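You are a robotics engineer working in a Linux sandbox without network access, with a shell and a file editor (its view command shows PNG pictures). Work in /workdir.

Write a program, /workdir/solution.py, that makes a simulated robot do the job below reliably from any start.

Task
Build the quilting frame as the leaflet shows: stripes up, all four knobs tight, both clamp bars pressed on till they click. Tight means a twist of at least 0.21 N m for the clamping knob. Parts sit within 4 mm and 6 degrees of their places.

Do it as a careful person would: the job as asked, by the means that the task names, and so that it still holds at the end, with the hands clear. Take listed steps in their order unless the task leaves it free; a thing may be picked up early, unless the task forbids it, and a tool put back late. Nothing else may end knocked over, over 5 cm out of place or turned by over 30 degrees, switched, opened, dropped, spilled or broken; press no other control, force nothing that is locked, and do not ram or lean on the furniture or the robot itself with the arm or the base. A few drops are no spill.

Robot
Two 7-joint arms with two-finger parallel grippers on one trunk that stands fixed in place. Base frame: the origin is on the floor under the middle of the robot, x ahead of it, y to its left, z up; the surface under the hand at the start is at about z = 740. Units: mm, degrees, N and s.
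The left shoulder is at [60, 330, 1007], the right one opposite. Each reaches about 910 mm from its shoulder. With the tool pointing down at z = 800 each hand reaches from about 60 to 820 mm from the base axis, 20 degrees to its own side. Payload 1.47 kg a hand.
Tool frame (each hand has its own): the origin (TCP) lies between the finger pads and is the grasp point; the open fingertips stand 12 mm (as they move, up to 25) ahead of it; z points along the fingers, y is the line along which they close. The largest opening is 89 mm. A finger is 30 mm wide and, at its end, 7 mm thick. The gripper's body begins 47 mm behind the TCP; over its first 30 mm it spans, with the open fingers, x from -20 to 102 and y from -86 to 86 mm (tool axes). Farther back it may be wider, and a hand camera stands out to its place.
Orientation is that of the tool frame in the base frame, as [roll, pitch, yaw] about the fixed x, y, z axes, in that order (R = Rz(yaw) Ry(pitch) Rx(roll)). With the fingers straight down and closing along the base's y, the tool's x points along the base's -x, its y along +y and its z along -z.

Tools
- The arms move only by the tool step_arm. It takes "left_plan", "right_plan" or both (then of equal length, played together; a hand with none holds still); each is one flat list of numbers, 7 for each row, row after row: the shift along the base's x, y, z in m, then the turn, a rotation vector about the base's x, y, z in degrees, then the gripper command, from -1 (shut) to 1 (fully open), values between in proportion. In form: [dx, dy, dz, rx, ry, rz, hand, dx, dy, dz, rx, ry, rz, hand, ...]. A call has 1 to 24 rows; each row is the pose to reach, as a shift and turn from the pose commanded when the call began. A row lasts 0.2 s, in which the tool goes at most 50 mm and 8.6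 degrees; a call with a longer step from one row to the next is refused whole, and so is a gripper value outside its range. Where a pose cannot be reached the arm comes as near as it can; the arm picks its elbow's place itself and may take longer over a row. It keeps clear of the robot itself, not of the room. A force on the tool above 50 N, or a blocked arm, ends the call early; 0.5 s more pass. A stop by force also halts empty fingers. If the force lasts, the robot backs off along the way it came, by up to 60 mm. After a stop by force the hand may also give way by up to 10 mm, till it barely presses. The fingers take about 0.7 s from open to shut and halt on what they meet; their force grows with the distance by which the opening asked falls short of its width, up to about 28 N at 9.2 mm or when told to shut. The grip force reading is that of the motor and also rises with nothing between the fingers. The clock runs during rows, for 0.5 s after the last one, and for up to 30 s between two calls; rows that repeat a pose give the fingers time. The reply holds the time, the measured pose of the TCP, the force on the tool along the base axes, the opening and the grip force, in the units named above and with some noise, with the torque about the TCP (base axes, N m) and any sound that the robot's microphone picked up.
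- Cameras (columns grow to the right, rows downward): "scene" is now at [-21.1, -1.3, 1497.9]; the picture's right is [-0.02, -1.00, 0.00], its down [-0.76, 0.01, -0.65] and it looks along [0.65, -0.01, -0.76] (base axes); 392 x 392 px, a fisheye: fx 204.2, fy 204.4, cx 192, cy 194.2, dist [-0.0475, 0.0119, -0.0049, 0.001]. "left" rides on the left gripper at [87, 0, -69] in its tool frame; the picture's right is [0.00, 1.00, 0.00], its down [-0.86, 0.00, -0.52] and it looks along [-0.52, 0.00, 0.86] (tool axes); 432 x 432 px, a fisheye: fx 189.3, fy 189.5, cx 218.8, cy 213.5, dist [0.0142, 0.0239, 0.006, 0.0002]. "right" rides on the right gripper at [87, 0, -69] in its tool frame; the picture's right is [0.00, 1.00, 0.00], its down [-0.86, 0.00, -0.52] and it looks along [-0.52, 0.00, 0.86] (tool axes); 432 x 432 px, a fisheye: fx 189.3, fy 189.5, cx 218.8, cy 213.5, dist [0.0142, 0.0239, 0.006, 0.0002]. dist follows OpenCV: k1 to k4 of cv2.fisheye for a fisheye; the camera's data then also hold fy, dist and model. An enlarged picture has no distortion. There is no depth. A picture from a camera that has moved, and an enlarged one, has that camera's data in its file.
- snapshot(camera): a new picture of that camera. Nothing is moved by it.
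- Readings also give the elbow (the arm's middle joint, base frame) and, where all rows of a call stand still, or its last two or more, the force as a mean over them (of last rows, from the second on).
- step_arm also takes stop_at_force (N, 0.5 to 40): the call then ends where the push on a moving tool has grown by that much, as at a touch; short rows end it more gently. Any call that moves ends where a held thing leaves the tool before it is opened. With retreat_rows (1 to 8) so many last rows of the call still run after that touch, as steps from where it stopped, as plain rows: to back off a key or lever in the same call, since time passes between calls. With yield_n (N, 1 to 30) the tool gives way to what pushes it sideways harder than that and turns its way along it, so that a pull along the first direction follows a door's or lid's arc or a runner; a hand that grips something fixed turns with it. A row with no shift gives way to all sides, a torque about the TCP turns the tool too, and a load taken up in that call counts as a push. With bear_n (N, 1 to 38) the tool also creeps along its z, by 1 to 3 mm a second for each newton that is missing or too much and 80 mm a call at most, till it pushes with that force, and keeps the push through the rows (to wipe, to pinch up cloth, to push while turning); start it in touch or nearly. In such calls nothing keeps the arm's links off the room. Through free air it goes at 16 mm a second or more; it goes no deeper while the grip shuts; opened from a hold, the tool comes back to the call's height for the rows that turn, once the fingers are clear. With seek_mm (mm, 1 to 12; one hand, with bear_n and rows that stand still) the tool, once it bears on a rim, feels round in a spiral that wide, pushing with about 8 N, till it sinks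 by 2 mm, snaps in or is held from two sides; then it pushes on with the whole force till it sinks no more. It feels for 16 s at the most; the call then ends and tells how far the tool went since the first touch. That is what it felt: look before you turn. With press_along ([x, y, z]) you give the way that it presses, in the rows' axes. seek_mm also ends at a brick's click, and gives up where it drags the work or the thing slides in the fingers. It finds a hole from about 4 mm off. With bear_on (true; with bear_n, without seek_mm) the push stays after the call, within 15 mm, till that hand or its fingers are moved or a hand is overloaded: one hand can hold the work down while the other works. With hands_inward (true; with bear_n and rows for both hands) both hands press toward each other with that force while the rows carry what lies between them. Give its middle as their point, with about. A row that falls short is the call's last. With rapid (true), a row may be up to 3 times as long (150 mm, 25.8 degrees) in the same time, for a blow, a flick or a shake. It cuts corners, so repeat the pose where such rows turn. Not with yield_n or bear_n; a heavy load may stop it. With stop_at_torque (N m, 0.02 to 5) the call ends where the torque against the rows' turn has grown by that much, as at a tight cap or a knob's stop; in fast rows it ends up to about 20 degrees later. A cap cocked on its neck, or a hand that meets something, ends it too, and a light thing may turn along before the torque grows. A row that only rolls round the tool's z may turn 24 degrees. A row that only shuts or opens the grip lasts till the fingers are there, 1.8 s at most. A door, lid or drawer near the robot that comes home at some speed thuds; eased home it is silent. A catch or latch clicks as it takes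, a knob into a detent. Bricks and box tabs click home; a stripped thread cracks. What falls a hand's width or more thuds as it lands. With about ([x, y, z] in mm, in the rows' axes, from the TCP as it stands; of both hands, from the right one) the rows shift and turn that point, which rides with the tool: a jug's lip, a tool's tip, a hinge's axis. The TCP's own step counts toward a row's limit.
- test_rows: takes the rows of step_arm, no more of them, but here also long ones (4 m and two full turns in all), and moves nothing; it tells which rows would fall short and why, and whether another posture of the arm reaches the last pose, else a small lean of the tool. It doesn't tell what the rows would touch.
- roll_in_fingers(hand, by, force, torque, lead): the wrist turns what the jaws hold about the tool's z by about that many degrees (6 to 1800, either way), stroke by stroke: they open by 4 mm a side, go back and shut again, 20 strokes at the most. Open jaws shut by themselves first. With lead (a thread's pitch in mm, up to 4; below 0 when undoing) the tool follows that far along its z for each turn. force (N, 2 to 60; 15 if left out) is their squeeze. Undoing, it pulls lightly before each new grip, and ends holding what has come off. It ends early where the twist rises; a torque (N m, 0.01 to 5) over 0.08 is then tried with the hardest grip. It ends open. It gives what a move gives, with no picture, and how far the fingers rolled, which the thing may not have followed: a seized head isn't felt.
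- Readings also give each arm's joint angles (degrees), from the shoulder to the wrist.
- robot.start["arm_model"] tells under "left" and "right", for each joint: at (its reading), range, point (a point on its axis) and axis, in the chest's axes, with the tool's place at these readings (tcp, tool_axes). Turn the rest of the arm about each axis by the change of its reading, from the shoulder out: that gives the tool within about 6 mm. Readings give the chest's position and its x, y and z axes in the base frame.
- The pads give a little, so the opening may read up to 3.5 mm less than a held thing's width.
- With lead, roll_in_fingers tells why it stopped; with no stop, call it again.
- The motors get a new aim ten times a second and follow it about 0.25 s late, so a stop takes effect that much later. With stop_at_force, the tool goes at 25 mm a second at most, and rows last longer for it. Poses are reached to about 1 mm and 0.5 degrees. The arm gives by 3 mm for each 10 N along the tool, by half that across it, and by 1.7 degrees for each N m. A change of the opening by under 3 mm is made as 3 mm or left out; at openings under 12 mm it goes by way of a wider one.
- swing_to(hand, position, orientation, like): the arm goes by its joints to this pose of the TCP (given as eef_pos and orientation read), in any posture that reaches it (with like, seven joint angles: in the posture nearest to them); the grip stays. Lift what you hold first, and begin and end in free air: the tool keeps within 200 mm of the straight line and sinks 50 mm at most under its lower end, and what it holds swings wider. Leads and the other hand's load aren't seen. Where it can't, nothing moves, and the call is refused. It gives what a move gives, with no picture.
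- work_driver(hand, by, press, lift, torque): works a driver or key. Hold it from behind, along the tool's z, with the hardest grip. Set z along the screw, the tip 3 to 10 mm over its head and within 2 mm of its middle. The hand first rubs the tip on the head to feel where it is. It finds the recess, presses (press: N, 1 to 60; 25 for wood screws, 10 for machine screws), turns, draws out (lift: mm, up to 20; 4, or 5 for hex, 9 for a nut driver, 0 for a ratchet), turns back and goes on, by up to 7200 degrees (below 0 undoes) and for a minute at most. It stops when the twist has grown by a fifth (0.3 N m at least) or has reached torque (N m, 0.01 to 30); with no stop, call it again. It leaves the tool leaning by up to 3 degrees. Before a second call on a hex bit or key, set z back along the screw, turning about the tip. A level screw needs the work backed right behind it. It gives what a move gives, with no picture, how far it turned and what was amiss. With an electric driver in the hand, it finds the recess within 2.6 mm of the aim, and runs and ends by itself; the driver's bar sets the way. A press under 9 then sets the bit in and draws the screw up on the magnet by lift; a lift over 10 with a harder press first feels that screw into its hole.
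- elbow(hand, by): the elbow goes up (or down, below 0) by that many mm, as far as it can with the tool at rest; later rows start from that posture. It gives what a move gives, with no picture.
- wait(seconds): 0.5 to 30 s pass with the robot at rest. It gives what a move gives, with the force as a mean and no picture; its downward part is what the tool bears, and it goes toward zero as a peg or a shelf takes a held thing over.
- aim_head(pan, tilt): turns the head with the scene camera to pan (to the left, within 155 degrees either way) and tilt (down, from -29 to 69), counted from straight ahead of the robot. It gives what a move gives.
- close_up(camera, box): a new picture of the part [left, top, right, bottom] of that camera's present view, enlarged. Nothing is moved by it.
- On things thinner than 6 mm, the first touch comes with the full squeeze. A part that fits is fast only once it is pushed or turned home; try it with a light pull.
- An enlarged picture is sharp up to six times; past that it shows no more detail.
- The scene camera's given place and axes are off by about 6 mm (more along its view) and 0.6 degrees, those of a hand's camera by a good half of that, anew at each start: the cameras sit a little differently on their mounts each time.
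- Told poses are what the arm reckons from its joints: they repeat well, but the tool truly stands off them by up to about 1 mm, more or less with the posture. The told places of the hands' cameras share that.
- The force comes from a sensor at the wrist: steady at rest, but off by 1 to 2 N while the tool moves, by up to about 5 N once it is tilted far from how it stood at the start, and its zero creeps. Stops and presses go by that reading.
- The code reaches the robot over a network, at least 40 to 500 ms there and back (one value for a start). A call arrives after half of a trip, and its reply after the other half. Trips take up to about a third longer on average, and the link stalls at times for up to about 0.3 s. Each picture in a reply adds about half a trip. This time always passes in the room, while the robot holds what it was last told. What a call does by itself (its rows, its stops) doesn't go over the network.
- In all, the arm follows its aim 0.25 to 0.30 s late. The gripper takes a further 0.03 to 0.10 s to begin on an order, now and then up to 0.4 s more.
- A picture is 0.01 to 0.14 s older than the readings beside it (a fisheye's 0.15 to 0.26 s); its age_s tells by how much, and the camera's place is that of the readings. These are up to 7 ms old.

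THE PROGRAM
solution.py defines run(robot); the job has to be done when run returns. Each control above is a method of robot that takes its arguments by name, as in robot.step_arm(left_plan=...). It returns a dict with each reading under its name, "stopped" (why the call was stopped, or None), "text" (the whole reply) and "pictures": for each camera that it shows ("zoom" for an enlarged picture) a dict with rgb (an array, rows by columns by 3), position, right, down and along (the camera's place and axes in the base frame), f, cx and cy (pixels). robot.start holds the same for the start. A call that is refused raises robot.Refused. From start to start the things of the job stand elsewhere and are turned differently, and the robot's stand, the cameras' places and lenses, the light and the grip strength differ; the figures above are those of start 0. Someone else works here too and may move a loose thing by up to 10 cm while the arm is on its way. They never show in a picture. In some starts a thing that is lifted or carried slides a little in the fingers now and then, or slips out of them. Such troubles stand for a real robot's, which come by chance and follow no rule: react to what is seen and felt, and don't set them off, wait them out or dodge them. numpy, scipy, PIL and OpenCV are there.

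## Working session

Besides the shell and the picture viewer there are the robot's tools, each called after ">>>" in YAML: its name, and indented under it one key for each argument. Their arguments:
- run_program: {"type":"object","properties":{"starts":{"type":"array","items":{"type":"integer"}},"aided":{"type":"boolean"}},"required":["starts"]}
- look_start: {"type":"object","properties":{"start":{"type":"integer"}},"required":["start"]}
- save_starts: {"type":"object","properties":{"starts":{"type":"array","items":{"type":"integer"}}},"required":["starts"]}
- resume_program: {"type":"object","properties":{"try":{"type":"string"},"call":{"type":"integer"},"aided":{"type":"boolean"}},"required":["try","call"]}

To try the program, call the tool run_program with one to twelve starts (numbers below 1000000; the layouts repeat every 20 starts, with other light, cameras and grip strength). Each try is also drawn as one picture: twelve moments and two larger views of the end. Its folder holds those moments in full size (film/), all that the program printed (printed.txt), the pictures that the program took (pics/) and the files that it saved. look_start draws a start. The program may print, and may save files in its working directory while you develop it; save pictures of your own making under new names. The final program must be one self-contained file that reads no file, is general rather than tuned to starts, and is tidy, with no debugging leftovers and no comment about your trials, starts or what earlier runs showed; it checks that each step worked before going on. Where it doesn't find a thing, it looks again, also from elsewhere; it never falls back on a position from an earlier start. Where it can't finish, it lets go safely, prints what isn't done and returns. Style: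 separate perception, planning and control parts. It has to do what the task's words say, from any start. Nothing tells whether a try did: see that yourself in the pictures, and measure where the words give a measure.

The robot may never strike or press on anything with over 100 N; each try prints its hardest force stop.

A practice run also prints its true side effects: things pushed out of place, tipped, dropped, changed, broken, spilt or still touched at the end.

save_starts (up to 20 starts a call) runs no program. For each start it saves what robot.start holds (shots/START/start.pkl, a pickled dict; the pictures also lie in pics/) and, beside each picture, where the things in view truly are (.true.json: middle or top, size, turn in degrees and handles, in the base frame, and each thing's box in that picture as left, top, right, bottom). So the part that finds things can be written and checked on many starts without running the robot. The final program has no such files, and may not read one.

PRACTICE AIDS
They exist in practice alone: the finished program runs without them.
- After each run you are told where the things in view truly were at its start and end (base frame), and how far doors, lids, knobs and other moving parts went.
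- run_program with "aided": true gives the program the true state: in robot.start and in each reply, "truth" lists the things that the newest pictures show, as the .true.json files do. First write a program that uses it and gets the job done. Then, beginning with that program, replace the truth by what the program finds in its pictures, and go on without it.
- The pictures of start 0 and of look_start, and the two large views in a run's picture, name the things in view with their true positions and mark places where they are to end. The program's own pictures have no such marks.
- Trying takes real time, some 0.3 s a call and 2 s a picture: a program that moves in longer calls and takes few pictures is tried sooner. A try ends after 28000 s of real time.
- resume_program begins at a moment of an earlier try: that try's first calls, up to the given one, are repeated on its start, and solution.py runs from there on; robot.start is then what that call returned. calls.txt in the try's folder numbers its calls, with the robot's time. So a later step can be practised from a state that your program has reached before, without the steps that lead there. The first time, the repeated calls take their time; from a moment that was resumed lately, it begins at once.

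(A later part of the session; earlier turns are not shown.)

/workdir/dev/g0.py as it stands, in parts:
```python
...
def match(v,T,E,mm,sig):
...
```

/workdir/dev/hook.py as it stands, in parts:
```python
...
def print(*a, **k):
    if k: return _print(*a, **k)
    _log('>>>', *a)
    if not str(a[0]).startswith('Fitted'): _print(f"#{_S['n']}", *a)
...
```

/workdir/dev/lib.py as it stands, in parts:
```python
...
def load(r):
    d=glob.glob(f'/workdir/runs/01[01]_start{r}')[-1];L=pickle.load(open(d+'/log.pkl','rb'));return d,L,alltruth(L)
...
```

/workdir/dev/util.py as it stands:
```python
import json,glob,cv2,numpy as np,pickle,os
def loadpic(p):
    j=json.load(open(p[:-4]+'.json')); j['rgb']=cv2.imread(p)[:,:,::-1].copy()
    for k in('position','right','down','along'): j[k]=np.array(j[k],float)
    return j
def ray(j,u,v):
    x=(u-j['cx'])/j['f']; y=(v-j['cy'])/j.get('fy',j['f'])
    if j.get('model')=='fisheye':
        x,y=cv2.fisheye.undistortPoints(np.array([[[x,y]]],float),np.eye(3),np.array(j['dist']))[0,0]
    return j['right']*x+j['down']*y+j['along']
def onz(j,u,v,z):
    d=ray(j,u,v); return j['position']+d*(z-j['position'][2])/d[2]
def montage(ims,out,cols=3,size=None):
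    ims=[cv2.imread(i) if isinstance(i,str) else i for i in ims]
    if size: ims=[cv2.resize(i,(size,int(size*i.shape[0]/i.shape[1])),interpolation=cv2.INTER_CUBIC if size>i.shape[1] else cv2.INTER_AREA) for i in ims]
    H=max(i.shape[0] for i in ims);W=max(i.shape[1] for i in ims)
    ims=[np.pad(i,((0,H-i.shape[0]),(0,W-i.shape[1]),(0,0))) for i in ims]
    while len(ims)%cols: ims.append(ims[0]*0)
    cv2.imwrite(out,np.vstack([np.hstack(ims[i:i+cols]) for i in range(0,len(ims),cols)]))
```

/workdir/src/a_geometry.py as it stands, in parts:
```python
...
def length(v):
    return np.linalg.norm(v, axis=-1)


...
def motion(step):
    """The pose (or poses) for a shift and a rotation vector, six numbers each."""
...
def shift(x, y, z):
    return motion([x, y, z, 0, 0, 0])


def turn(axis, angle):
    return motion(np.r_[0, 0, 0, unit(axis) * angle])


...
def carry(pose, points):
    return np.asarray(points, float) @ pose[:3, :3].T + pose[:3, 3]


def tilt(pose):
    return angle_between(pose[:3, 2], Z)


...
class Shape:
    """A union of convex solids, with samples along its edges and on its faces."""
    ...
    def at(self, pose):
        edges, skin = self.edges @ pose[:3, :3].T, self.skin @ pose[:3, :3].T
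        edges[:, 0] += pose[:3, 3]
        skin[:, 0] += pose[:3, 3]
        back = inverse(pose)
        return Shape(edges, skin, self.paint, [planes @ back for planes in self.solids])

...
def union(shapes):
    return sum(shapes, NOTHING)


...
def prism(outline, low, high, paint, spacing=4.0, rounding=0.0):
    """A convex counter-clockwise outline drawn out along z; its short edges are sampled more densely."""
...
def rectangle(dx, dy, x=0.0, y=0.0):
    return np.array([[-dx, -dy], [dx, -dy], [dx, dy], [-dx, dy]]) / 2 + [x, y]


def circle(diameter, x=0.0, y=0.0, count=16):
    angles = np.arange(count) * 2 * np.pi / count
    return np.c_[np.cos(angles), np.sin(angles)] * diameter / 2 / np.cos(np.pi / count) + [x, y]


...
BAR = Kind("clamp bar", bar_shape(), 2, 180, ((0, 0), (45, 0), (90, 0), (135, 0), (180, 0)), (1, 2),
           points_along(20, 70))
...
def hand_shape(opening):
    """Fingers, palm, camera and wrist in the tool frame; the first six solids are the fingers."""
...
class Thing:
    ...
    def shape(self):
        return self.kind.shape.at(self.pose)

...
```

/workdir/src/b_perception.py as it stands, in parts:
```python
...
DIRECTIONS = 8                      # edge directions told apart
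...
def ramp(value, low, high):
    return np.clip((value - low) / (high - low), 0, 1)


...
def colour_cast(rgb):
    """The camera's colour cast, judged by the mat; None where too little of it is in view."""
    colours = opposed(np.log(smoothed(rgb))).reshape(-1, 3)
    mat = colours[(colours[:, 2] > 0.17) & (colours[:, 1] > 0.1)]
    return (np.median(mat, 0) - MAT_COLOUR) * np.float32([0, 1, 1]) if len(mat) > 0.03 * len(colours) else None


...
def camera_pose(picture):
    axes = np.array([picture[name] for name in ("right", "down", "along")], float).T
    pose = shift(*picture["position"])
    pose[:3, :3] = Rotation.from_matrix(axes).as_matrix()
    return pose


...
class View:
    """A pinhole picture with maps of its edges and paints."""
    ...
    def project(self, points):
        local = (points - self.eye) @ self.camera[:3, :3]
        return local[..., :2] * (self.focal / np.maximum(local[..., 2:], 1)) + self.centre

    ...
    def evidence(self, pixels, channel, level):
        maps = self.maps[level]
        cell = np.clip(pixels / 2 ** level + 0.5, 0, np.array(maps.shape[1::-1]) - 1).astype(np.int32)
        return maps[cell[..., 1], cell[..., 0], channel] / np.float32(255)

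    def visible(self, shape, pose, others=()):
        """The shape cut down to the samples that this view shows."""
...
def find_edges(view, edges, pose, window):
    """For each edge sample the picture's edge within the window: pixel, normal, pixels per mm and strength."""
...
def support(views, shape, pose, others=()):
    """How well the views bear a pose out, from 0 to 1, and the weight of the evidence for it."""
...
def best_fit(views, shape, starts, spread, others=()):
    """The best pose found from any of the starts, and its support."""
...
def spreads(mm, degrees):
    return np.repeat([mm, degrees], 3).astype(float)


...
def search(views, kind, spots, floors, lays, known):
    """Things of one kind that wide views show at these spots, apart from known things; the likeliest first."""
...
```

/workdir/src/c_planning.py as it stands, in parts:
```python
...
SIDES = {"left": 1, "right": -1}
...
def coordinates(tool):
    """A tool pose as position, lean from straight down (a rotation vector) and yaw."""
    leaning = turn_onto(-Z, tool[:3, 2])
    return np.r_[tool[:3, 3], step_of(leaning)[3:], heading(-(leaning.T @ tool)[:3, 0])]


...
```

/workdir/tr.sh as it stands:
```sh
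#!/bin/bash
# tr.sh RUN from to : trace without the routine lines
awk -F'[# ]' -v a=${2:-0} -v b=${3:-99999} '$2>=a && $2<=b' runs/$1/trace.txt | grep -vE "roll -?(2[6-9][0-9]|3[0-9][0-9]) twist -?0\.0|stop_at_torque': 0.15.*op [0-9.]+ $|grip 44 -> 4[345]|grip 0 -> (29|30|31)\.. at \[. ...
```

View /workdir/m0.png

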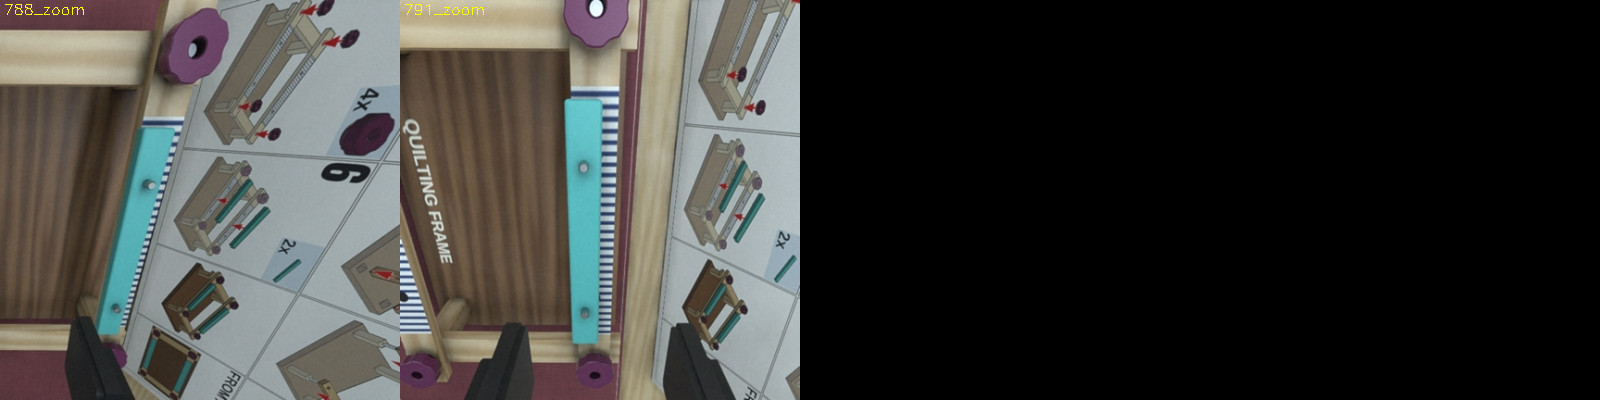

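```bash
cd /workdir; cat > dev/replay.py <<'E'
from lib import *
import re, os
from PIL import Image
class Run:
    def __init__(s, name):
        s.d = f'/workdir/runs/{name}'; s.R = pickle.load(open(s.d + '/replies.pkl', 'rb')); s.T = open(s.d + '/trace.txt').read().split('\n')
        files = sorted(glob.glob(s.d + '/pics/*_zoom.png'), key=lambda f: int(os.path.basename(f).split('_')[0]))
        calls = [i for i, (n, kw, r) in enumerate(s.R) if n == 'close_up' and isinstance(r, dict)]
        assert len(files) == len(calls), (len(files), len(calls))
        s.file = dict(zip(calls, files)); s.corr = {}
        for l in s.T:
            m = re.match(r'#(\d+) t\d+ calibrate \[(.*)\]', l)
            if m:
                i = max(c for c in calls if c <= int(m[1])); s.corr[s.R[i][1]['camera']] = motion(np.array(m[2].split(), float))
        s.cast = {c: colour_cast(np.array(Image.open(f'{s.d}/pics/000_{c}.png').convert('RGB'))) for c in SIDES}
    def state(s, i):
        while not (isinstance(s.R[i][2], dict) and 'left_eef_pos' in s.R[i][2]): i -= 1
        return s.R[i][2]
    def tool(s, i, side):
        r = s.state(i); T = shift(*r[side + '_eef_pos']); T[:3, :3] = Rotation.from_euler('xyz', r[side + '_orientation'], degrees=True).as_matrix(); return T
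    def view(s, i):
        n, kw, r = s.R[i]; side = kw['camera']; p = r['pictures']['zoom']; rgb = np.array(Image.open(s.file[i]).convert('RGB'))
        hand = hand_shape(round(s.state(i)[side + '_opening'])).at(s.tool(i, side)).solids[:8]
        return View(rgb, 0 if s.cast[side] is None else s.cast[side], camera_pose(p) @ s.corr.get(side, np.eye(4)), p['f'], (p['cx'], p['cy']), 200, hand)
    def lines(s, pat):
        return [(int(l[1:].split()[0]), l) for l in s.T if l.startswith('#') and re.search(pat, l)]
    def truth(s, i):
        while not (isinstance(s.R[i][2], dict) and s.R[i][2].get('truth')): i -= 1
        return s.R[i][2]['truth']
    def examine_views(s, i):
        """close-ups of the last two stops before call i"""
        out, stops = [], 0
        while stops < 2:
            while s.R[i][0] != 'close_up': i -= 1
            while s.R[i][0] == 'close_up': out.append(i); i -= 1
            stops += 1
        return [s.view(j) for j in sorted(out)]
E
cat > dev/t_peg.py <<'E'
from replay import *
import multiprocessing as mp
body = prism(rectangle(164.5, 20), -6, 6, TEAL, 3.5, 1.5)
pegs = union([prism(circle(4.5, x, count=10), -14, -6, GREY, 3, 0.5) for x in (-50, 50)])
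def one(name):
    run = Run(name); out = []
    for i, l in run.lines(r'pin_down .* clamp bar')[:9]:
        views = run.examine_views(i)
        c = np.array(re.search(r'at \[(.*?)\]', l)[1].split(), float)
        t = min([t for t in run.truth(i) if t['name'] == 'clamp bar'], key=lambda t: length(c - t['centre']))
        if length(c - t['centre']) > 15: continue
        start = shift(*t['centre']) @ turn(Z, t['yaw'])
        pose, sc = best_fit(views, body, [start @ turn(X, r) for r in (0, 45, 90, 135)], spreads(6, 12))
        s = f"{name} #{i} tt {t['tilt']} body {sc:.2f}:"
        for p in (pose, pose @ turn(X, 180)):
            hits = []; paints = []
            for v in views:
                part = v.visible(Shape(pegs.edges, pegs.skin, pegs.paint, BAR.shape.solids), p)
                if len(part.edges):
                    found, _, scale, strength = find_edges(v, part.edges, p, 0.5)
                    miss = length(found - v.project(carry(p, part.edges[:, 0])))
                    hits += list(np.sqrt(strength) * ramp(miss / np.maximum(0.5 * scale, 0.8), 2, 1))
                if len(part.skin): paints += list(v.evidence(v.project(carry(p, part.skin[:, 0])), DIRECTIONS + GREY, 0))
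            s += f" | tilt {tilt(p):.0f} n {len(hits)} hit {np.mean(hits) if hits else 0:.2f} grey {np.mean(paints) if paints else 0:.2f} ev {support(views, BAR.shape, p)[1]:.0f}"
        out.append(s)
    return '\n'.join(out)
if __name__ == '__main__':
    with mp.Pool(2) as p:
        for l in p.imap(one, ['016_start8', '016_start5', '016_start7', '016_start9', '016_start14', '016_start18', '015_start3', '016_start4']): print(l, flush=True)
E
cd dev; OMP_NUM_THREADS=1 OPENBLAS_NUM_THREADS=1 timeout 550 python3 t_peg.py
```

```text
016_start8 #684 tt 180 body 0.86: | tilt 3 n 0 hit 0.00 grey 0.00 ev 32 | tilt 177 n 72 hit 0.66 grey 0.31 ev 32
016_start8 #736 tt 180 body 1.00: | tilt 178 n 76 hit 0.76 grey 0.24 ev 57 | tilt 2 n 0 hit 0.00 grey 0.00 ev 50
016_start8 #765 tt 180 body 0.94: | tilt 1 n 0 hit 0.00 grey 0.00 ev 37 | tilt 179 n 76 hit 0.72 grey 0.28 ev 43
016_start8 #791 tt 180 body 0.85: | tilt 9 n 0 hit 0.00 grey 0.00 ev 36 | tilt 171 n 76 hit 0.31 grey 0.34 ev 12
016_start8 #817 tt 180 body 0.97: | tilt 2 n 0 hit 0.00 grey 0.00 ev 48 | tilt 178 n 76 hit 0.64 grey 0.21 ev 44
016_start8 #869 tt 180 body 1.00: | tilt 2 n 0 hit 0.00 grey 0.00 ev 50 | tilt 178 n 76 hit 0.79 grey 0.24 ev 60
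016_start8 #896 tt 180 body 0.92: | tilt 2 n 0 hit 0.00 grey 0.00 ev 38 | tilt 178 n 76 hit 0.77 grey 0.27 ev 47
016_start8 #922 tt 180 body 0.97: | tilt 179 n 76 hit 0.64 grey 0.25 ev 46 | tilt 1 n 0 hit 0.00 grey 0.00 ev 48
016_start8 #948 tt 180 body 0.97: | tilt 178 n 76 hit 0.66 grey 0.25 ev 47 | tilt 2 n 0 hit 0.00 grey 0.00 ev 48
016_start5 #797 tt 93 body 0.69: | tilt 89 n 50 hit 0.15 grey 0.21 ev -12 | tilt 91 n 47 hit 0.30 grey 0.79 ev 8
016_start5 #825 tt 0 body 0.97: | tilt 180 n 77 hit 0.01 grey 0.00 ev -15 | tilt 0 n 0 hit 0.00 grey 0.00 ev 43
016_start5 #879 tt 7 body 0.75: | tilt 173 n 73 hit 0.04 grey 0.01 ev -30 | tilt 7 n 0 hit 0.00 grey 0.00 ev 23
016_start7 #665 tt 93 body 0.95: | tilt 87 n 41 hit 0.09 grey 0.10 ev 5 | tilt 93 n 50 hit 0.42 grey 0.93 ev 34
016_start7 #695 tt 0 body 0.98: | tilt 1 n 0 hit 0.00 grey 0.00 ev 49 | tilt 179 n 76 hit 0.00 grey 0.00 ev -9
016_start7 #738 tt 5 body 0.96: | tilt 175 n 78 hit 0.02 grey 0.00 ev -14 | tilt 5 n 0 hit 0.00 grey 0.00 ev 43
016_start9 #704 tt 45 body 1.00: | tilt 132 n 81 hit 0.13 grey 0.01 ev 5 | tilt 48 n 14 hit 0.50 grey 0.00 ev 49
016_start9 #727 tt 0 body 0.90: | tilt 179 n 77 hit 0.00 grey 0.00 ev -21 | tilt 1 n 0 hit 0.00 grey 0.00 ev 37
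016_start9 #768 tt 0 body 0.81: | tilt 177 n 76 hit 0.02 grey 0.00 ev -26 | tilt 3 n 0 hit 0.00 grey 0.00 ev 31
016_start14 #692 tt 32 body 0.92: | tilt 148 n 71 hit 0.05 grey 0.03 ev -7 | tilt 32 n 2 hit 1.00 grey 0.00 ev 45
016_start14 #734 tt 9 body 0.99: | tilt 10 n 0 hit 0.00 grey 0.00 ev 48 | tilt 170 n 67 hit 0.02 grey 0.00 ev -2
016_start18 #730 tt 89 body 1.00: | tilt 89 n 60 hit 0.79 grey 0.98 ev 67 | tilt 91 n 49 hit 0.34 grey 0.08 ev 20
016_start18 #761 tt 0 body 0.90: | tilt 3 n 0 hit 0.00 grey 0.00 ev 38 | tilt 177 n 77 hit 0.00 grey 0.00 ev -19
016_start18 #822 tt 0 body 0.79: | tilt 178 n 77 hit 0.01 grey 0.00 ev -32 | tilt 2 n 0 hit 0.00 grey 0.00 ev 26
015_start3 #640 tt 90 body 0.93: | tilt 91 n 50 hit 0.11 grey 0.00 ev -4 | tilt 89 n 50 hit 0.47 grey 0.88 ev 34
015_start3 #663 tt 90 body 0.99: | tilt 90 n 60 hit 0.12 grey 0.01 ev 2 | tilt 90 n 50 hit 0.74 grey 0.88 ev 60
015_start3 #687 tt 21 body 0.94: | tilt 16 n 0 hit 0.00 grey 0.00 ev 51 | tilt 164 n 79 hit 0.07 grey 0.00 ev -4
015_start3 #729 tt 7 body 0.77: | tilt 7 n 0 hit 0.00 grey 0.00 ev 25 | tilt 173 n 47 hit 0.01 grey 0.00 ev -12
016_start4 #738 tt 8 body 0.84: | tilt 7 n 0 hit 0.00 grey 0.00 ev 29 | tilt 173 n 49 hit 0.01 grey 0.00 ev -9
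016_start4 #780 tt 5 body 0.99: | tilt 5 n 0 hit 0.00 grey 0.00 ev 48 | tilt 175 n 63 hit 0.01 grey 0.00 ev -2
```

```bash
cd /workdir; grep -H "pin_down" runs/01[3-8]_*/trace.txt | awk '$4<0.82' | sed -E 's/runs\///; s/\/trace.txt//; s/ +/ /g' | cut -c1-150; echo; grep -h "pin_down" runs/01[56]_*/trace.txt | wc -l; python3 - <<'E'
import json,glob
for s in range(40):
    fs=glob.glob(f'/workdir/shots/{s}/**/*.true.json',recursive=True)
    if not fs: continue
    T={}
    for f in fs:
        d=json.load(open(f)); d=d if isinstance(d,list) else d.get('things',d)
        for t in d:
            T[(t['name'],tuple(round(x) for x in t['centre']))]=t
    print(s,[(t['name'][:9],t['tilt'],[round(x) for x in t['centre']]) for t in T.values() if t.get('tilt',0)>12 and 'leaflet' not in t['name']], [[round(x) for x in t['centre'][:2]]+[t['yaw']] for t in T.values() if t['name']=='frame base'])
E
```

```text
015_start0:#199 t263 pin_down 0.79 short rail at [512.3 64.9 754. ] tilt 0.6 err [ 0.3 -0.1 -0. ] truetilt 0 
015_start0:#285 t358 pin_down 0.41 long rail at [ 166.1 -465. 808.2] tilt 161.9 err [-278.9 -69. 54.2] truetilt 0 
015_start0:#544 t805 pin_down 0.00 knob at [286.4 70.5 725.3] tilt 75.5 err [-114.6 133.5 -135.7] truetilt 0 
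015_start3:#160 t263 pin_down 0.81 short rail at [557.4 264. 755.3] tilt 1.2 err [-0.6 0. 1.3] truetilt 0 
015_start3:#640 t1089 pin_down 0.76 clamp bar at [ 482.8 -420.6 750.7] tilt 89.1 err [-1.2 -2.6 0.7] truetilt 90 
016_start13:#200 t262 pin_down 0.78 short rail at [462.6 125.7 754.5] tilt 0.3 err [-0.4 -0.3 0.5] truetilt 0 
016_start13:#245 t311 pin_down 0.80 short rail at [462.6 125.6 755.3] tilt 1.2 err [-0.4 -0.4 1.3] truetilt 0 
016_start14:#245 t398 pin_down 0.78 short rail at [413.3 197.8 755.4] tilt 1.6 err [ 0.3 -0.2 1.4] truetilt 0 
016_start17:#256 t359 pin_down 0.81 short rail at [498.8 170.9 754.8] tilt 1.0 err [-1.2 -0.1 0.8] truetilt 0 
016_start17:#786 t1173 pin_down 0.80 clamp bar at [473.8 348.6 758.6] tilt 7.1 err [-1.2 0.6 2.6] truetilt 7 
016_start18:#616 t976 pin_down 0.00 knob at [363.9 165.7 745.2] tilt 72.6 err [ 69.9 92.7 -10.8] truetilt 0 
016_start18:#822 t1282 pin_down 0.78 clamp bar at [471.2 448.7 750.9] tilt 2.6 err [-0.8 -0.3 0.9] truetilt 0 
016_start19:#1326 t1644 pin_down 0.76 knob at [426.5 8.5 769.5] tilt 57.5 err [ 42.5 -7.5 -31.5] truetilt 6 
016_start4:#238 t321 pin_down 0.81 short rail at [405.6 195.9 755.1] tilt 0.9 err [-1.4 -0.1 1.1] truetilt 0 
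016_start5:#229 t380 pin_down 0.80 short rail at [ 464.9 -203.6 754.3] tilt 0.6 err [-1.1 1.4 0.3] truetilt 0 
016_start5:#235 t387 pin_down 0.80 short rail at [ 464.7 -203.4 754.8] tilt 0.9 err [-1.3 1.6 0.8] truetilt 0 
016_start5:#261 t428 pin_down 0.76 short rail at [566.3 220.7 754.7] tilt 1.8 err [ 0.3 -0.3 0.7] truetilt 0 
016_start5:#797 t1321 pin_down 0.80 clamp bar at [ 499.9 -457.4 750.2] tilt 92.2 err [-1.1 0.6 -0.8] truetilt 93 
016_start5:#879 t1433 pin_down 0.75 clamp bar at [488.4 369.8 758.7] tilt 6.9 err [-0.6 -0.2 2.7] truetilt 7 
016_start7:#665 t1132 pin_down 0.76 clamp bar at [471.9 398.4 757.6] tilt 92.6 err [-4.1 1.4 0.6] truetilt 93 
016_start8:#791 t1254 pin_down 0.79 clamp bar at [530.8 -69. 863.1] tilt 178.5 err [ 0.8 -0. 0.1] truetilt 180 
016_start8:#974 t1517 pin_down 0.79 clamp bar at [531.2 -68.6 863.3] tilt 179.8 err [ 1.2 -0.6 0.3] truetilt 180 
016_start8:#1000 t1553 pin_down 0.79 clamp bar at [531.3 -68.7 855.3] tilt 0.5 err [ 1.3 -0.7 -7.7] truetilt 180 
016_start8:#1104 t1705 pin_down 0.80 clamp bar at [532. -68.2 862.8] tilt 179.1 err [ 1. -0.2 -0.2] truetilt 180 
016_start8:#1156 t1777 pin_down 0.80 clamp bar at [531.6 -68. 863.1] tilt 179.2 err [0.6 0. 0.1] truetilt 180 
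016_start8:#1417 t2191 pin_down 0.79 clamp bar at [532.5 -70.3 856.3] tilt 1.6 err [ 1.5 -0.3 -6.7] truetilt 180 
016_start9:#228 t285 pin_down 0.81 short rail at [516.9 146.5 755.4] tilt 0.5 err [-1.1 -0.5 1.4] truetilt 0 
016_start9:#768 t1023 pin_down 0.78 clamp bar at [536.1 325.5 750.9] tilt 1.6 err [-0.9 -1.5 0.9] truetilt 0 

235
0 [('clamping ', 90, [254, -299, 755])] [[473, -178, -90.0]]
1 [] [[437, -65, 87.0]]
2 [('clamp bar', 13, [593, 272, 760])] [[570, -126, -90.0]]
3 [('clamp bar', 90, [484, -418, 750])] [[570, 14, -88.0]]
4 [] [[412, -54, -90.0]]
5 [('clamping ', 48, [307, -117, 753]), ('clamp bar', 93, [501, -458, 751])] [[518, -37, -89.0]]
6 [('striped l', 25, [269, 206, 751])] [[475, 24, -90.0]]
7 [('clamp bar', 93, [476, 397, 757])] [[573, -28, -90.0]]
8 [('clamp bar', 180, [456, -470, 750])] [[527, -23, -90.0]]
9 [('clamp bar', 45, [459, -543, 748])] [[516, -103, -92.0]]
10 [] [[563, -45, -90.0]]
11 [] [[415, -82, -88.0]]
12 [] [[505, -19, -89.0]]
13 [('clamping ', 48, [211, -21, 753]), ('clamping ', 48, [214, -274, 753])] [[423, -163, -89.0]]
14 [('clamp bar', 32, [452, 368, 756])] [[418, -52, -90.0]]
15 [('clamp bar', 102, [614, 346, 757])] [[564, -71, -89.0]]
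16 [('clamp bar', 90, [553, 257, 750])] [[558, -169, -88.0]]
17 [] [[563, -80, -91.0]]
18 [('clamping ', 90, [248, 106, 755])] [[468, 30, -89.0]]
19 [('clamping ', 37, [265, -82, 753]), ('clamping ', 33, [264, -212, 752]), ('clamp bar', 18, [388, -547, 759])] [[473, -128, -90.0]]
```

```bash
cd /workdir; ./tr.sh 016_start5 325 350 210; ./tr.sh 016_start9 670 692 210
```

```text
#325 t512 fit_frame 0.94 moved [-0.7 0.6 0.1] base at [516. -36.4 759. ] tilt 0.0 err [-2. 0.6 0. ] tt 0 
#325 t512 rise 0.0 
#325 t512 sits True short rail [ 0. 115.] score 0.99 
#325 t512 confirm >>> Fitted short rail 
#327 t519 {} [494.3, 16.2, 950.1] F [-0.1, 0.1, -0.2] T [-0.02, 0.0, -0.01] op 50.0 hardest press of base, trunk or arm so far: 63 N | stops so far: 5
#328 t521 {} [487.6, 63.3, 950.2] F [-0.3, 0.1, -0.3] T [-0.02, -0.03, -0.01] op 50.0 hardest press of base, trunk or arm so far: 63 N | stops so far: 5
#330 t521 fit_frame 0.78 moved [-2.5 -1.7 -0.2] base at [518.5 -34.7 759. ] tilt 0.0 err [0.5 2.3 0. ] tt 0 
#330 t521 rise 0.5 
#330 t521 sits True short rail [ 0. -115.] score 0.90 
#330 t521 rise -0.4 
#330 t521 sits True short rail [ 0. 115.] score 0.99 
#330 t521 inspect done 
#330 t521 next_task ===== right long rail [ 541.7 -335. 754.5] -> [-72. 0.] 
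#331 t521 test: right hand would fall short: row 19, 20, 21, 22, 23, 24 (row 19: joint 7 at its end (1 is at the shoulder); short by 5.0 mm and 140.0 degrees; another posture of the arm reaches the last pose)
#332 t521 test: right hand would fall short: row 8, 9, 10, 11, 12, 13, 14, 15, 16, 17, 18, 19, 20, 21, 22, 23, 24 (row 8: joint 7 at its end (1 is at the shoulder); short by 11.0 mm and 5.0 degrees; another pos
#333 t521 test: right hand would fall short: row 19, 20, 21, 22, 23, 24 (row 19: joint 7 at its end (1 is at the shoulder); short by 8.0 mm and 151.0 degrees; another posture of the arm reaches the last pose)
#334 t521 test: right hand would fall short: row 8, 9, 10, 11, 12, 13, 14, 15, 16, 17, 18, 19, 20, 21, 22, 23, 24 (row 8: joint 7 at its end (1 is at the shoulder); short by 19.0 mm and 7.0 degrees; another pos
#335 t521 test: right hand would fall short: row 19, 20, 21, 22, 23, 24 (row 19: joint 7 at its end (1 is at the shoulder); short by 4.0 mm and 136.0 degrees; another posture of the arm reaches the last pose)
#336 t521 test: right hand would fall short: row 8, 9, 10, 11, 12, 13, 14, 15, 16, 17, 18, 19, 20, 21, 22, 23, 24 (row 8: joint 7 at its end (1 is at the shoulder); short by 10.0 mm and 5.0 degrees; another pos
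#337 t521 test: right hand would fall short: row 19, 20, 21, 22, 23, 24 (row 19: joint 7 at its end (1 is at the shoulder); short by 7.0 mm and 145.0 degrees; another posture of the arm reaches the last pose)
#338 t521 test: right hand would fall short: row 8, 9, 10, 11, 12, 13, 14, 15, 16, 17, 18, 19, 20, 21, 22, 23, 24 (row 8: joint 7 at its end (1 is at the shoulder); short by 14.0 mm and 6.0 degrees; another pos
#339 t521 test: right hand would fall short: row 19, 20, 21, 22, 23, 24 (row 19: joint 7 at its end (1 is at the shoulder); short by 7.0 mm and 145.0 degrees; another posture of the arm reaches the last pose)
#340 t521 test: right hand would fall short: row 8, 9, 10, 11, 12, 13, 14, 15, 16, 17, 18, 19, 20, 21, 22, 23, 24 (row 8: joint 7 at its end (1 is at the shoulder); short by 14.0 mm and 6.0 degrees; another pos
#341 t521 test: right hand would fall short: row 19, 20, 21, 22, 23, 24 (row 19: joint 7 at its end (1 is at the shoulder); short by 9.0 mm and 158.0 degrees; another posture of the arm reaches the last pose)
#342 t521 test: right hand would fall short: row 8, 9, 10, 11, 12, 13, 14, 15, 16, 17, 18, 19, 20, 21, 22, 23, 24 (row 8: joint 7 at its end (1 is at the shoulder); short by 22.0 mm and 7.0 degrees; another pos
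#343 t521 test: right hand would fall short: row 14, 15, 16, 17, 18, 19, 20, 21, 22, 23, 24 (row 14: joint 7 at its end (1 is at the shoulder); short by 8.0 mm and 125.0 degrees; another posture of the arm reac
#344 t521 test: right hand would fall short: row 7, 8, 9, 10, 11, 12, 13, 14, 15, 16 (row 7: joint 7 at its end (1 is at the shoulder); short by 4.0 mm and 1.0 degrees; another posture of the arm reaches the la
#345 t521 test: right hand would fall short: row 14, 15, 16, 17, 18, 19, 20, 21, 22, 23, 24 (row 14: joint 7 at its end (1 is at the shoulder); short by 9.0 mm and 134.0 degrees; another posture of the arm reac
#346 t521 test: right hand would fall short: row 7, 8, 9, 10, 11, 12, 13, 14, 15, 16 (row 7: joint 7 at its end (1 is at the shoulder); short by 36.0 mm and 6.0 degrees; another posture of the arm reaches the l
#346 t521 >>> Setback: the hand can't get above a long rail.
#348 t530 {} [490.7, 65.5, 950.0] F [-0.5, 0.0, -0.3] T [-0.01, -0.07, -0.01] op 50.0 hardest press of base, trunk or arm so far: 63 N | stops so far: 5
#350 t530 fit_frame 0.79 moved [-0.1 0.1 0.1] base at [518.6 -34.7 759. ] tilt 0.0 err [0.6 2.3 0. ] tt 0 
#350 t530 rise 1.0 
#350 t530 sits True short rail [ 0. -115.] score 0.89 
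#350 t530 rise -0.0 
#350 t530 sits True short rail [ 0. 115.] score 0.98 
#350 t530 inspect done 
#350 t530 next_task ===== left long rail [470.1 272.5 754.5] -> [72. 0.] 
#671 t924 fit_frame 0.89 moved [-0.3 -0.2 -0.5] base at [ 517.8 -103.6 759. ] tilt 0.0 err [ 0.8 -0.6 0. ] tt 0 
#671 t924 rise 0.6 
#671 t924 sits True knob [ -72. -115.] score 0.93 
#671 t924 rise -0.3 
#671 t924 sits True knob [-72. 115.] score 0.94 
#671 t924 rise 2.4 
#671 t924 sits True knob [ 72. -115.] score 0.85 
#671 t924 rise -0.8 
#671 t924 sits True knob [ 72. 115.] score 0.97 
#671 t924 inspect done 
#671 t924 next_task ===== right clamp bar [ 460.3 -546.2 750.3] -> [-72. 0.] 
#672 t924 test: right hand would fall short: row 20, 21, 22, 23, 24 (row 20: joint 2, 7 at its end (1 is at the shoulder); short by 17.0 mm and 164.0 degrees; another posture of the arm reaches the last pose)
#673 t924 test: right hand would fall short: row 7, 8, 9, 10, 11, 12, 13, 14, 15, 16, 17, 18, 19, 20, 21, 22, 23, 24 (row 7: joint 7 at its end (1 is at the shoulder); short by 15.0 mm and 5.0 degrees; another 
#674 t924 test: right hand would fall short: row 20 (row 20: joint 7 at its end (1 is at the shoulder); short by 20.0 mm and 181.0 degrees; another posture of the arm reaches the last pose)
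#675 t924 test: right hand would fall short: row 7, 8, 9, 10, 11, 12, 13, 14, 15, 16, 17, 18, 19, 20, 21, 22, 23, 24 (row 7: joint 7 at its end (1 is at the shoulder); short by 26.0 mm and 8.0 degrees; another 
#676 t924 test: right hand would fall short: row 20, 21, 22, 23, 24 (row 20: joint 2, 7 at its end (1 is at the shoulder); short by 14.0 mm and 154.0 degrees; another posture of the arm reaches the last pose)
#677 t924 test: right hand would fall short: row 7, 8, 9, 10, 11, 12, 13, 14, 15, 16, 17, 18, 19, 20, 21, 22, 23, 24 (row 7: joint 7 at its end (1 is at the shoulder); short by 8.0 mm and 4.0 degrees; another p
#678 t924 test: right hand would fall short: row 20, 21, 22, 23, 24 (row 20: joint 7 at its end (1 is at the shoulder); short by 17.0 mm and 173.0 degrees; another posture of the arm reaches the last pose)
#679 t924 test: right hand would fall short: row 7, 8, 9, 10, 11, 12, 13, 14, 15, 16, 17, 18, 19, 20, 21, 22, 23, 24 (row 7: joint 7 at its end (1 is at the shoulder); short by 21.0 mm and 7.0 degrees; another 
#680 t924 test: right hand would fall short: row 12, 13, 14, 15, 16, 17, 18, 19, 20, 21 (row 12: joint 2, 7 at its end (1 is at the shoulder); short by 8.0 mm and 122.0 degrees; another posture of the arm reach
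#684 t931 test: right hand would fall short: row 13, 14, 15, 16, 17, 18, 19, 20, 21, 22, 23, 24 (row 13: joint 7 at its end (1 is at the shoulder); short by 2.0 mm and 167.0 degrees; another posture of the arm 
#685 t931 test: right hand would fall short: row 3, 4, 5 (row 3: joint 7 at its end (1 is at the shoulder); short by 18.0 mm and 0.0 degrees; another posture of the arm reaches the last pose)
#686 t931 test: right hand would fall short: row 17, 18, 19, 20, 21, 22, 23, 24 (row 17: joint 7 at its end (1 is at the shoulder); short by 2.0 mm and 160.0 degrees; another posture of the arm reaches the last
#687 t931 test: right hand would fall short: row 3, 4, 5, 6, 7, 8, 9, 10, 11, 12, 13, 14 (row 3: joint 7 at its end (1 is at the shoulder); short by 8.0 mm and 10.0 degrees; another posture of the arm reaches t
#688 t931 test: right hand would fall short: row 17, 18, 19, 20, 21, 22, 23, 24 (row 17: joint 7 at its end (1 is at the shoulder); short by 2.0 mm and 162.0 degrees; another posture of the arm reaches the last
#689 t931 test: right hand would fall short: row 3, 4, 5, 6, 7, 8, 9, 10, 11, 12, 13, 14 (row 3: joint 7 at its end (1 is at the shoulder); short by 8.0 mm and 10.0 degrees; another posture of the arm reaches t
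#689 t931 >>> Setback: the hand can't get above a clamp bar.
```

```bash
cd /workdir; python3 - <<'E'
import pickle,glob,numpy as np
np.set_printoptions(precision=0,suppress=True,linewidth=200)
for f in sorted(glob.glob('runs/01[56]_*/replies.pkl')):
    R=pickle.load(open(f,'rb')); b=[t for t in R[0][2]['truth'] if t['name']=='frame base'][0]['centre']
    w=[(r['right_elbow'][1],r['right_joint angles']) for n,kw,r in R if n=='step_arm' and 'right_plan' in kw and isinstance(r,dict) and r['right_eef_pos'][2]<1040]
    l=[r['left_elbow'][1] for n,kw,r in R if n=='step_arm' and 'left_plan' in kw and isinstance(r,dict) and r['left_eef_pos'][2]<1040]
    print(f[5:16],'mat y',round(b[1]),'limit',round(b[1]-425),'start',R[0][2]['right_elbow'][1],np.array(R[0][2]['right_eef_pos']),np.array(R[0][2]['left_eef_pos']),'work',np.percentile([x[0] for x in w],[0,5,50,95]),'left',np.percentile(l,[5,50,95,100]))
R=pickle.load(open('runs/016_start9/replies.pkl','rb'))
for i in range(606,634):
    n,kw,r=R[i]
    if n=='step_arm': print(i,len(kw['left_plan'])//7,np.array(r['left_joint angles']),np.array(r['left_elbow']))
E
```

```text
015_start0/ mat y -178 limit -603 start -428.0 [ 468. -291. 1034.] [ 452.   98. 1023.] work [-513. -414. -293. -118.] left [130. 293. 358. 598.]
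015_start3/ mat y 14 limit -411 start -326.1 [ 389.  -56. 1099.] [ 384.  259. 1079.] work [-444. -371. -289. -241.] left [209. 316. 482. 544.]
016_start13 mat y -163 limit -588 start -509.8 [ 408. -277. 1101.] [ 376.  109. 1101.] work [-591. -426. -322. -199.] left [141. 254. 304. 387.]
016_start14 mat y -52 limit -477 start -455.2 [ 420. -194. 1039.] [ 450.  221. 1090.] work [-502. -367. -305. -192.] left [198. 271. 335. 444.]
016_start17 mat y -80 limit -505 start -416.1 [ 482. -276. 1008.] [436. 156. 997.] work [-434. -358. -309. -148.] left [215. 257. 327. 339.]
016_start18 mat y 30 limit -395 start -296.0 [ 459.  -52. 1039.] [ 387.  254. 1057.] work [-361. -334. -297. -237.] left [248. 314. 355. 533.]
016_start19 mat y -128 limit -553 start -471.1 [ 407. -220. 1086.] [444. 129. 999.] work [-564. -425. -313. -250.] left [149. 261. 344. 367.]
016_start4/ mat y -54 limit -479 start -331.1 [ 446. -124. 1011.] [ 448.  255. 1008.] work [-429. -390. -305. -157.] left [241. 329. 450. 475.]
016_start5/ mat y -37 limit -462 start -518.0 [ 436. -228. 1010.] [ 424.  186. 1022.] work [-427. -352. -288. -129.] left [238. 301. 359. 368.]
016_start7/ mat y -28 limit -453 start -387.1 [ 441. -139. 1056.] [473. 250. 995.] work [-348. -322. -287. -194.] left [172. 267. 326. 377.]
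016_start8/ mat y -23 limit -448 start -405.0 [ 366. -138. 1093.] [ 429.  174. 1079.] work [-356. -326. -260. -170.] left [211. 292. 317. 347.]
016_start9/ mat y -103 limit -528 start -479.0 [ 403. -227. 1078.] [ 377.  103. 1091.] work [-596. -354. -300. -174.] left [223. 272. 338. 388.]
606 15 [  -8.   49.   58.   82.  -42.   72. -139.] [ 302.  319. 1180.]
607 1 [  -8.   49.   58.   82.  -42.   72. -139.] [ 302.  319. 1180.]
608 3 [  -8.   49.   58.   82.  -42.   72. -139.] [ 302.  319. 1180.]
609 14 [ 27.  33.   5.  85.  -3.  62. 139.] [ 240.  233. 1223.]
610 1 [ 27.  34.   5.  85.  -4.  62. 140.] [ 240.  232. 1222.]
611 15 [  -8.   49.   58.   82.  -42.   72. -139.] [ 302.  319. 1180.]
612 1 [  -8.   49.   58.   82.  -42.   72. -139.] [ 302.  319. 1180.]
613 3 [  -8.   48.   58.   82.  -42.   72. -139.] [ 302.  319. 1180.]
614 14 [ 27.  34.   6.  84.  -4.  62. 139.] [ 241.  233. 1222.]
615 1 [ 27.  34.   6.  84.  -4.  62. 139.] [ 242.  233. 1222.]
616 15 [  -8.   49.   58.   82.  -42.   73. -139.] [ 303.  318. 1179.]
617 1 [  -8.   49.   58.   82.  -42.   73. -139.] [ 303.  318. 1179.]
618 3 [  -8.   49.   58.   82.  -42.   73. -139.] [ 303.  318. 1179.]
619 14 [ 27.  34.   6.  84.  -3.  62. 139.] [ 241.  232. 1222.]
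620 1 [ 27.  34.   6.  84.  -4.  62. 139.] [ 242.  232. 1222.]
621 15 [  -8.   49.   58.   82.  -42.   72. -140.] [ 303.  319. 1179.]
622 1 [  -8.   49.   58.   82.  -42.   72. -140.] [ 303.  319. 1179.]
623 3 [  -8.   49.   58.   82.  -42.   73. -139.] [ 302.  317. 1179.]
624 14 [ 27.  34.   5.  84.  -3.  62. 139.] [ 241.  232. 1222.]
625 1 [ 27.  34.   5.  84.  -3.  62. 139.] [ 241.  232. 1222.]
626 15 [  -8.   49.   58.   82.  -42.   72. -139.] [ 303.  318. 1179.]
627 1 [  -8.   49.   58.   82.  -42.   72. -139.] [ 303.  318. 1179.]
628 3 [  -8.   49.   58.   82.  -42.   72. -139.] [ 303.  318. 1179.]
629 14 [ 27.  34.   5.  84.  -3.  62. 140.] [ 241.  232. 1222.]
630 1 [ 27.  34.   5.  84.  -3.  62. 140.] [ 241.  232. 1222.]
631 15 [ 18.  35.  18.  84. -11.  62.  78.] [ 253.  251. 1220.]
632 1 [ 18.  35.  18.  84. -12.  63.  76.] [ 253.  252. 1220.]
633 1 [ 17.  35.  19.  84. -12.  63.  72.] [ 254.  253. 1219.]
```

```bash
cd /workdir/dev; cat > /tmp/q.py <<'E'
from replay import *
r=Run('016_start13')
for i,s,sh in ((393,'left',-330),(415,'left',-330),(376,'right',-330),(385,'right',-330)):
    T=r.tool(i,s); P=carry(T,hand_shape(50).points); d=length(P[:,:2]-[60,sh])
    print(i,coordinates(T),[(z,int(d[(P[:,2]>=z)&(P[:,2]<z+40)].min())) for z in range(760,1200,40) if ((P[:,2]>=z)&(P[:,2]<z+40)).any()])
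E
python3 - < /tmp/q.py; cd ..; grep -h "fit_frame" runs/01[56]_*/trace.txt | grep -v start19 | awk '{print $4}' | sort -n | awk '{a[NR]=$1} END{print NR, a[1],a[5],a[20],a[int(NR/20)],a[int(NR/2)]}'; grep -H "fit_frame 0.[0-6]" runs/01[56]_*/trace.txt | grep -v start19 | cut -c1-150; grep -ho "arm would meet [a-z ]*" runs/01[56]_*/trace.txt | sort | uniq -c
```

```text
393 [ 213.1  -273.7   880.1     0.01   -0.2     0.      2.1 ] [(840, 140), (880, 138), (920, 61), (960, 61), (1000, 64), (1040, 107), (1080, 107), (1120, 106), (1160, 106)]
415 [ 212.9  -273.5   886.2    -0.09   -0.2     0.      2.1 ] [(840, 140), (880, 138), (920, 61), (960, 61), (1000, 64), (1040, 107), (1080, 107), (1120, 107), (1160, 106)]
376 [199.3  -18.8  772.8   -1.31 -29.97   0.    -2.67] [(760, 266), (800, 254), (840, 258), (880, 260), (920, 258), (960, 257), (1000, 257), (1040, 263)]
385 [ 242.4   -18.7   778.1    10.91  -14.94    0.   -144.75] [(760, 319), (800, 270), (840, 259), (880, 261), (920, 247), (960, 236), (1000, 225), (1040, 220), (1080, 318)]
501 0.01 0.07 0.15 0.16 0.87
runs/016_start14/trace.txt:#304 t474 fit_frame 0.51 moved [-6.6 -2.1  0.6] base at [425.1 -50.1 759. ] tilt 0.0 err [7.1 1.9 0. ] truetilt 0 
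    331 arm would meet the other arm
     29 arm would meet the robot
```

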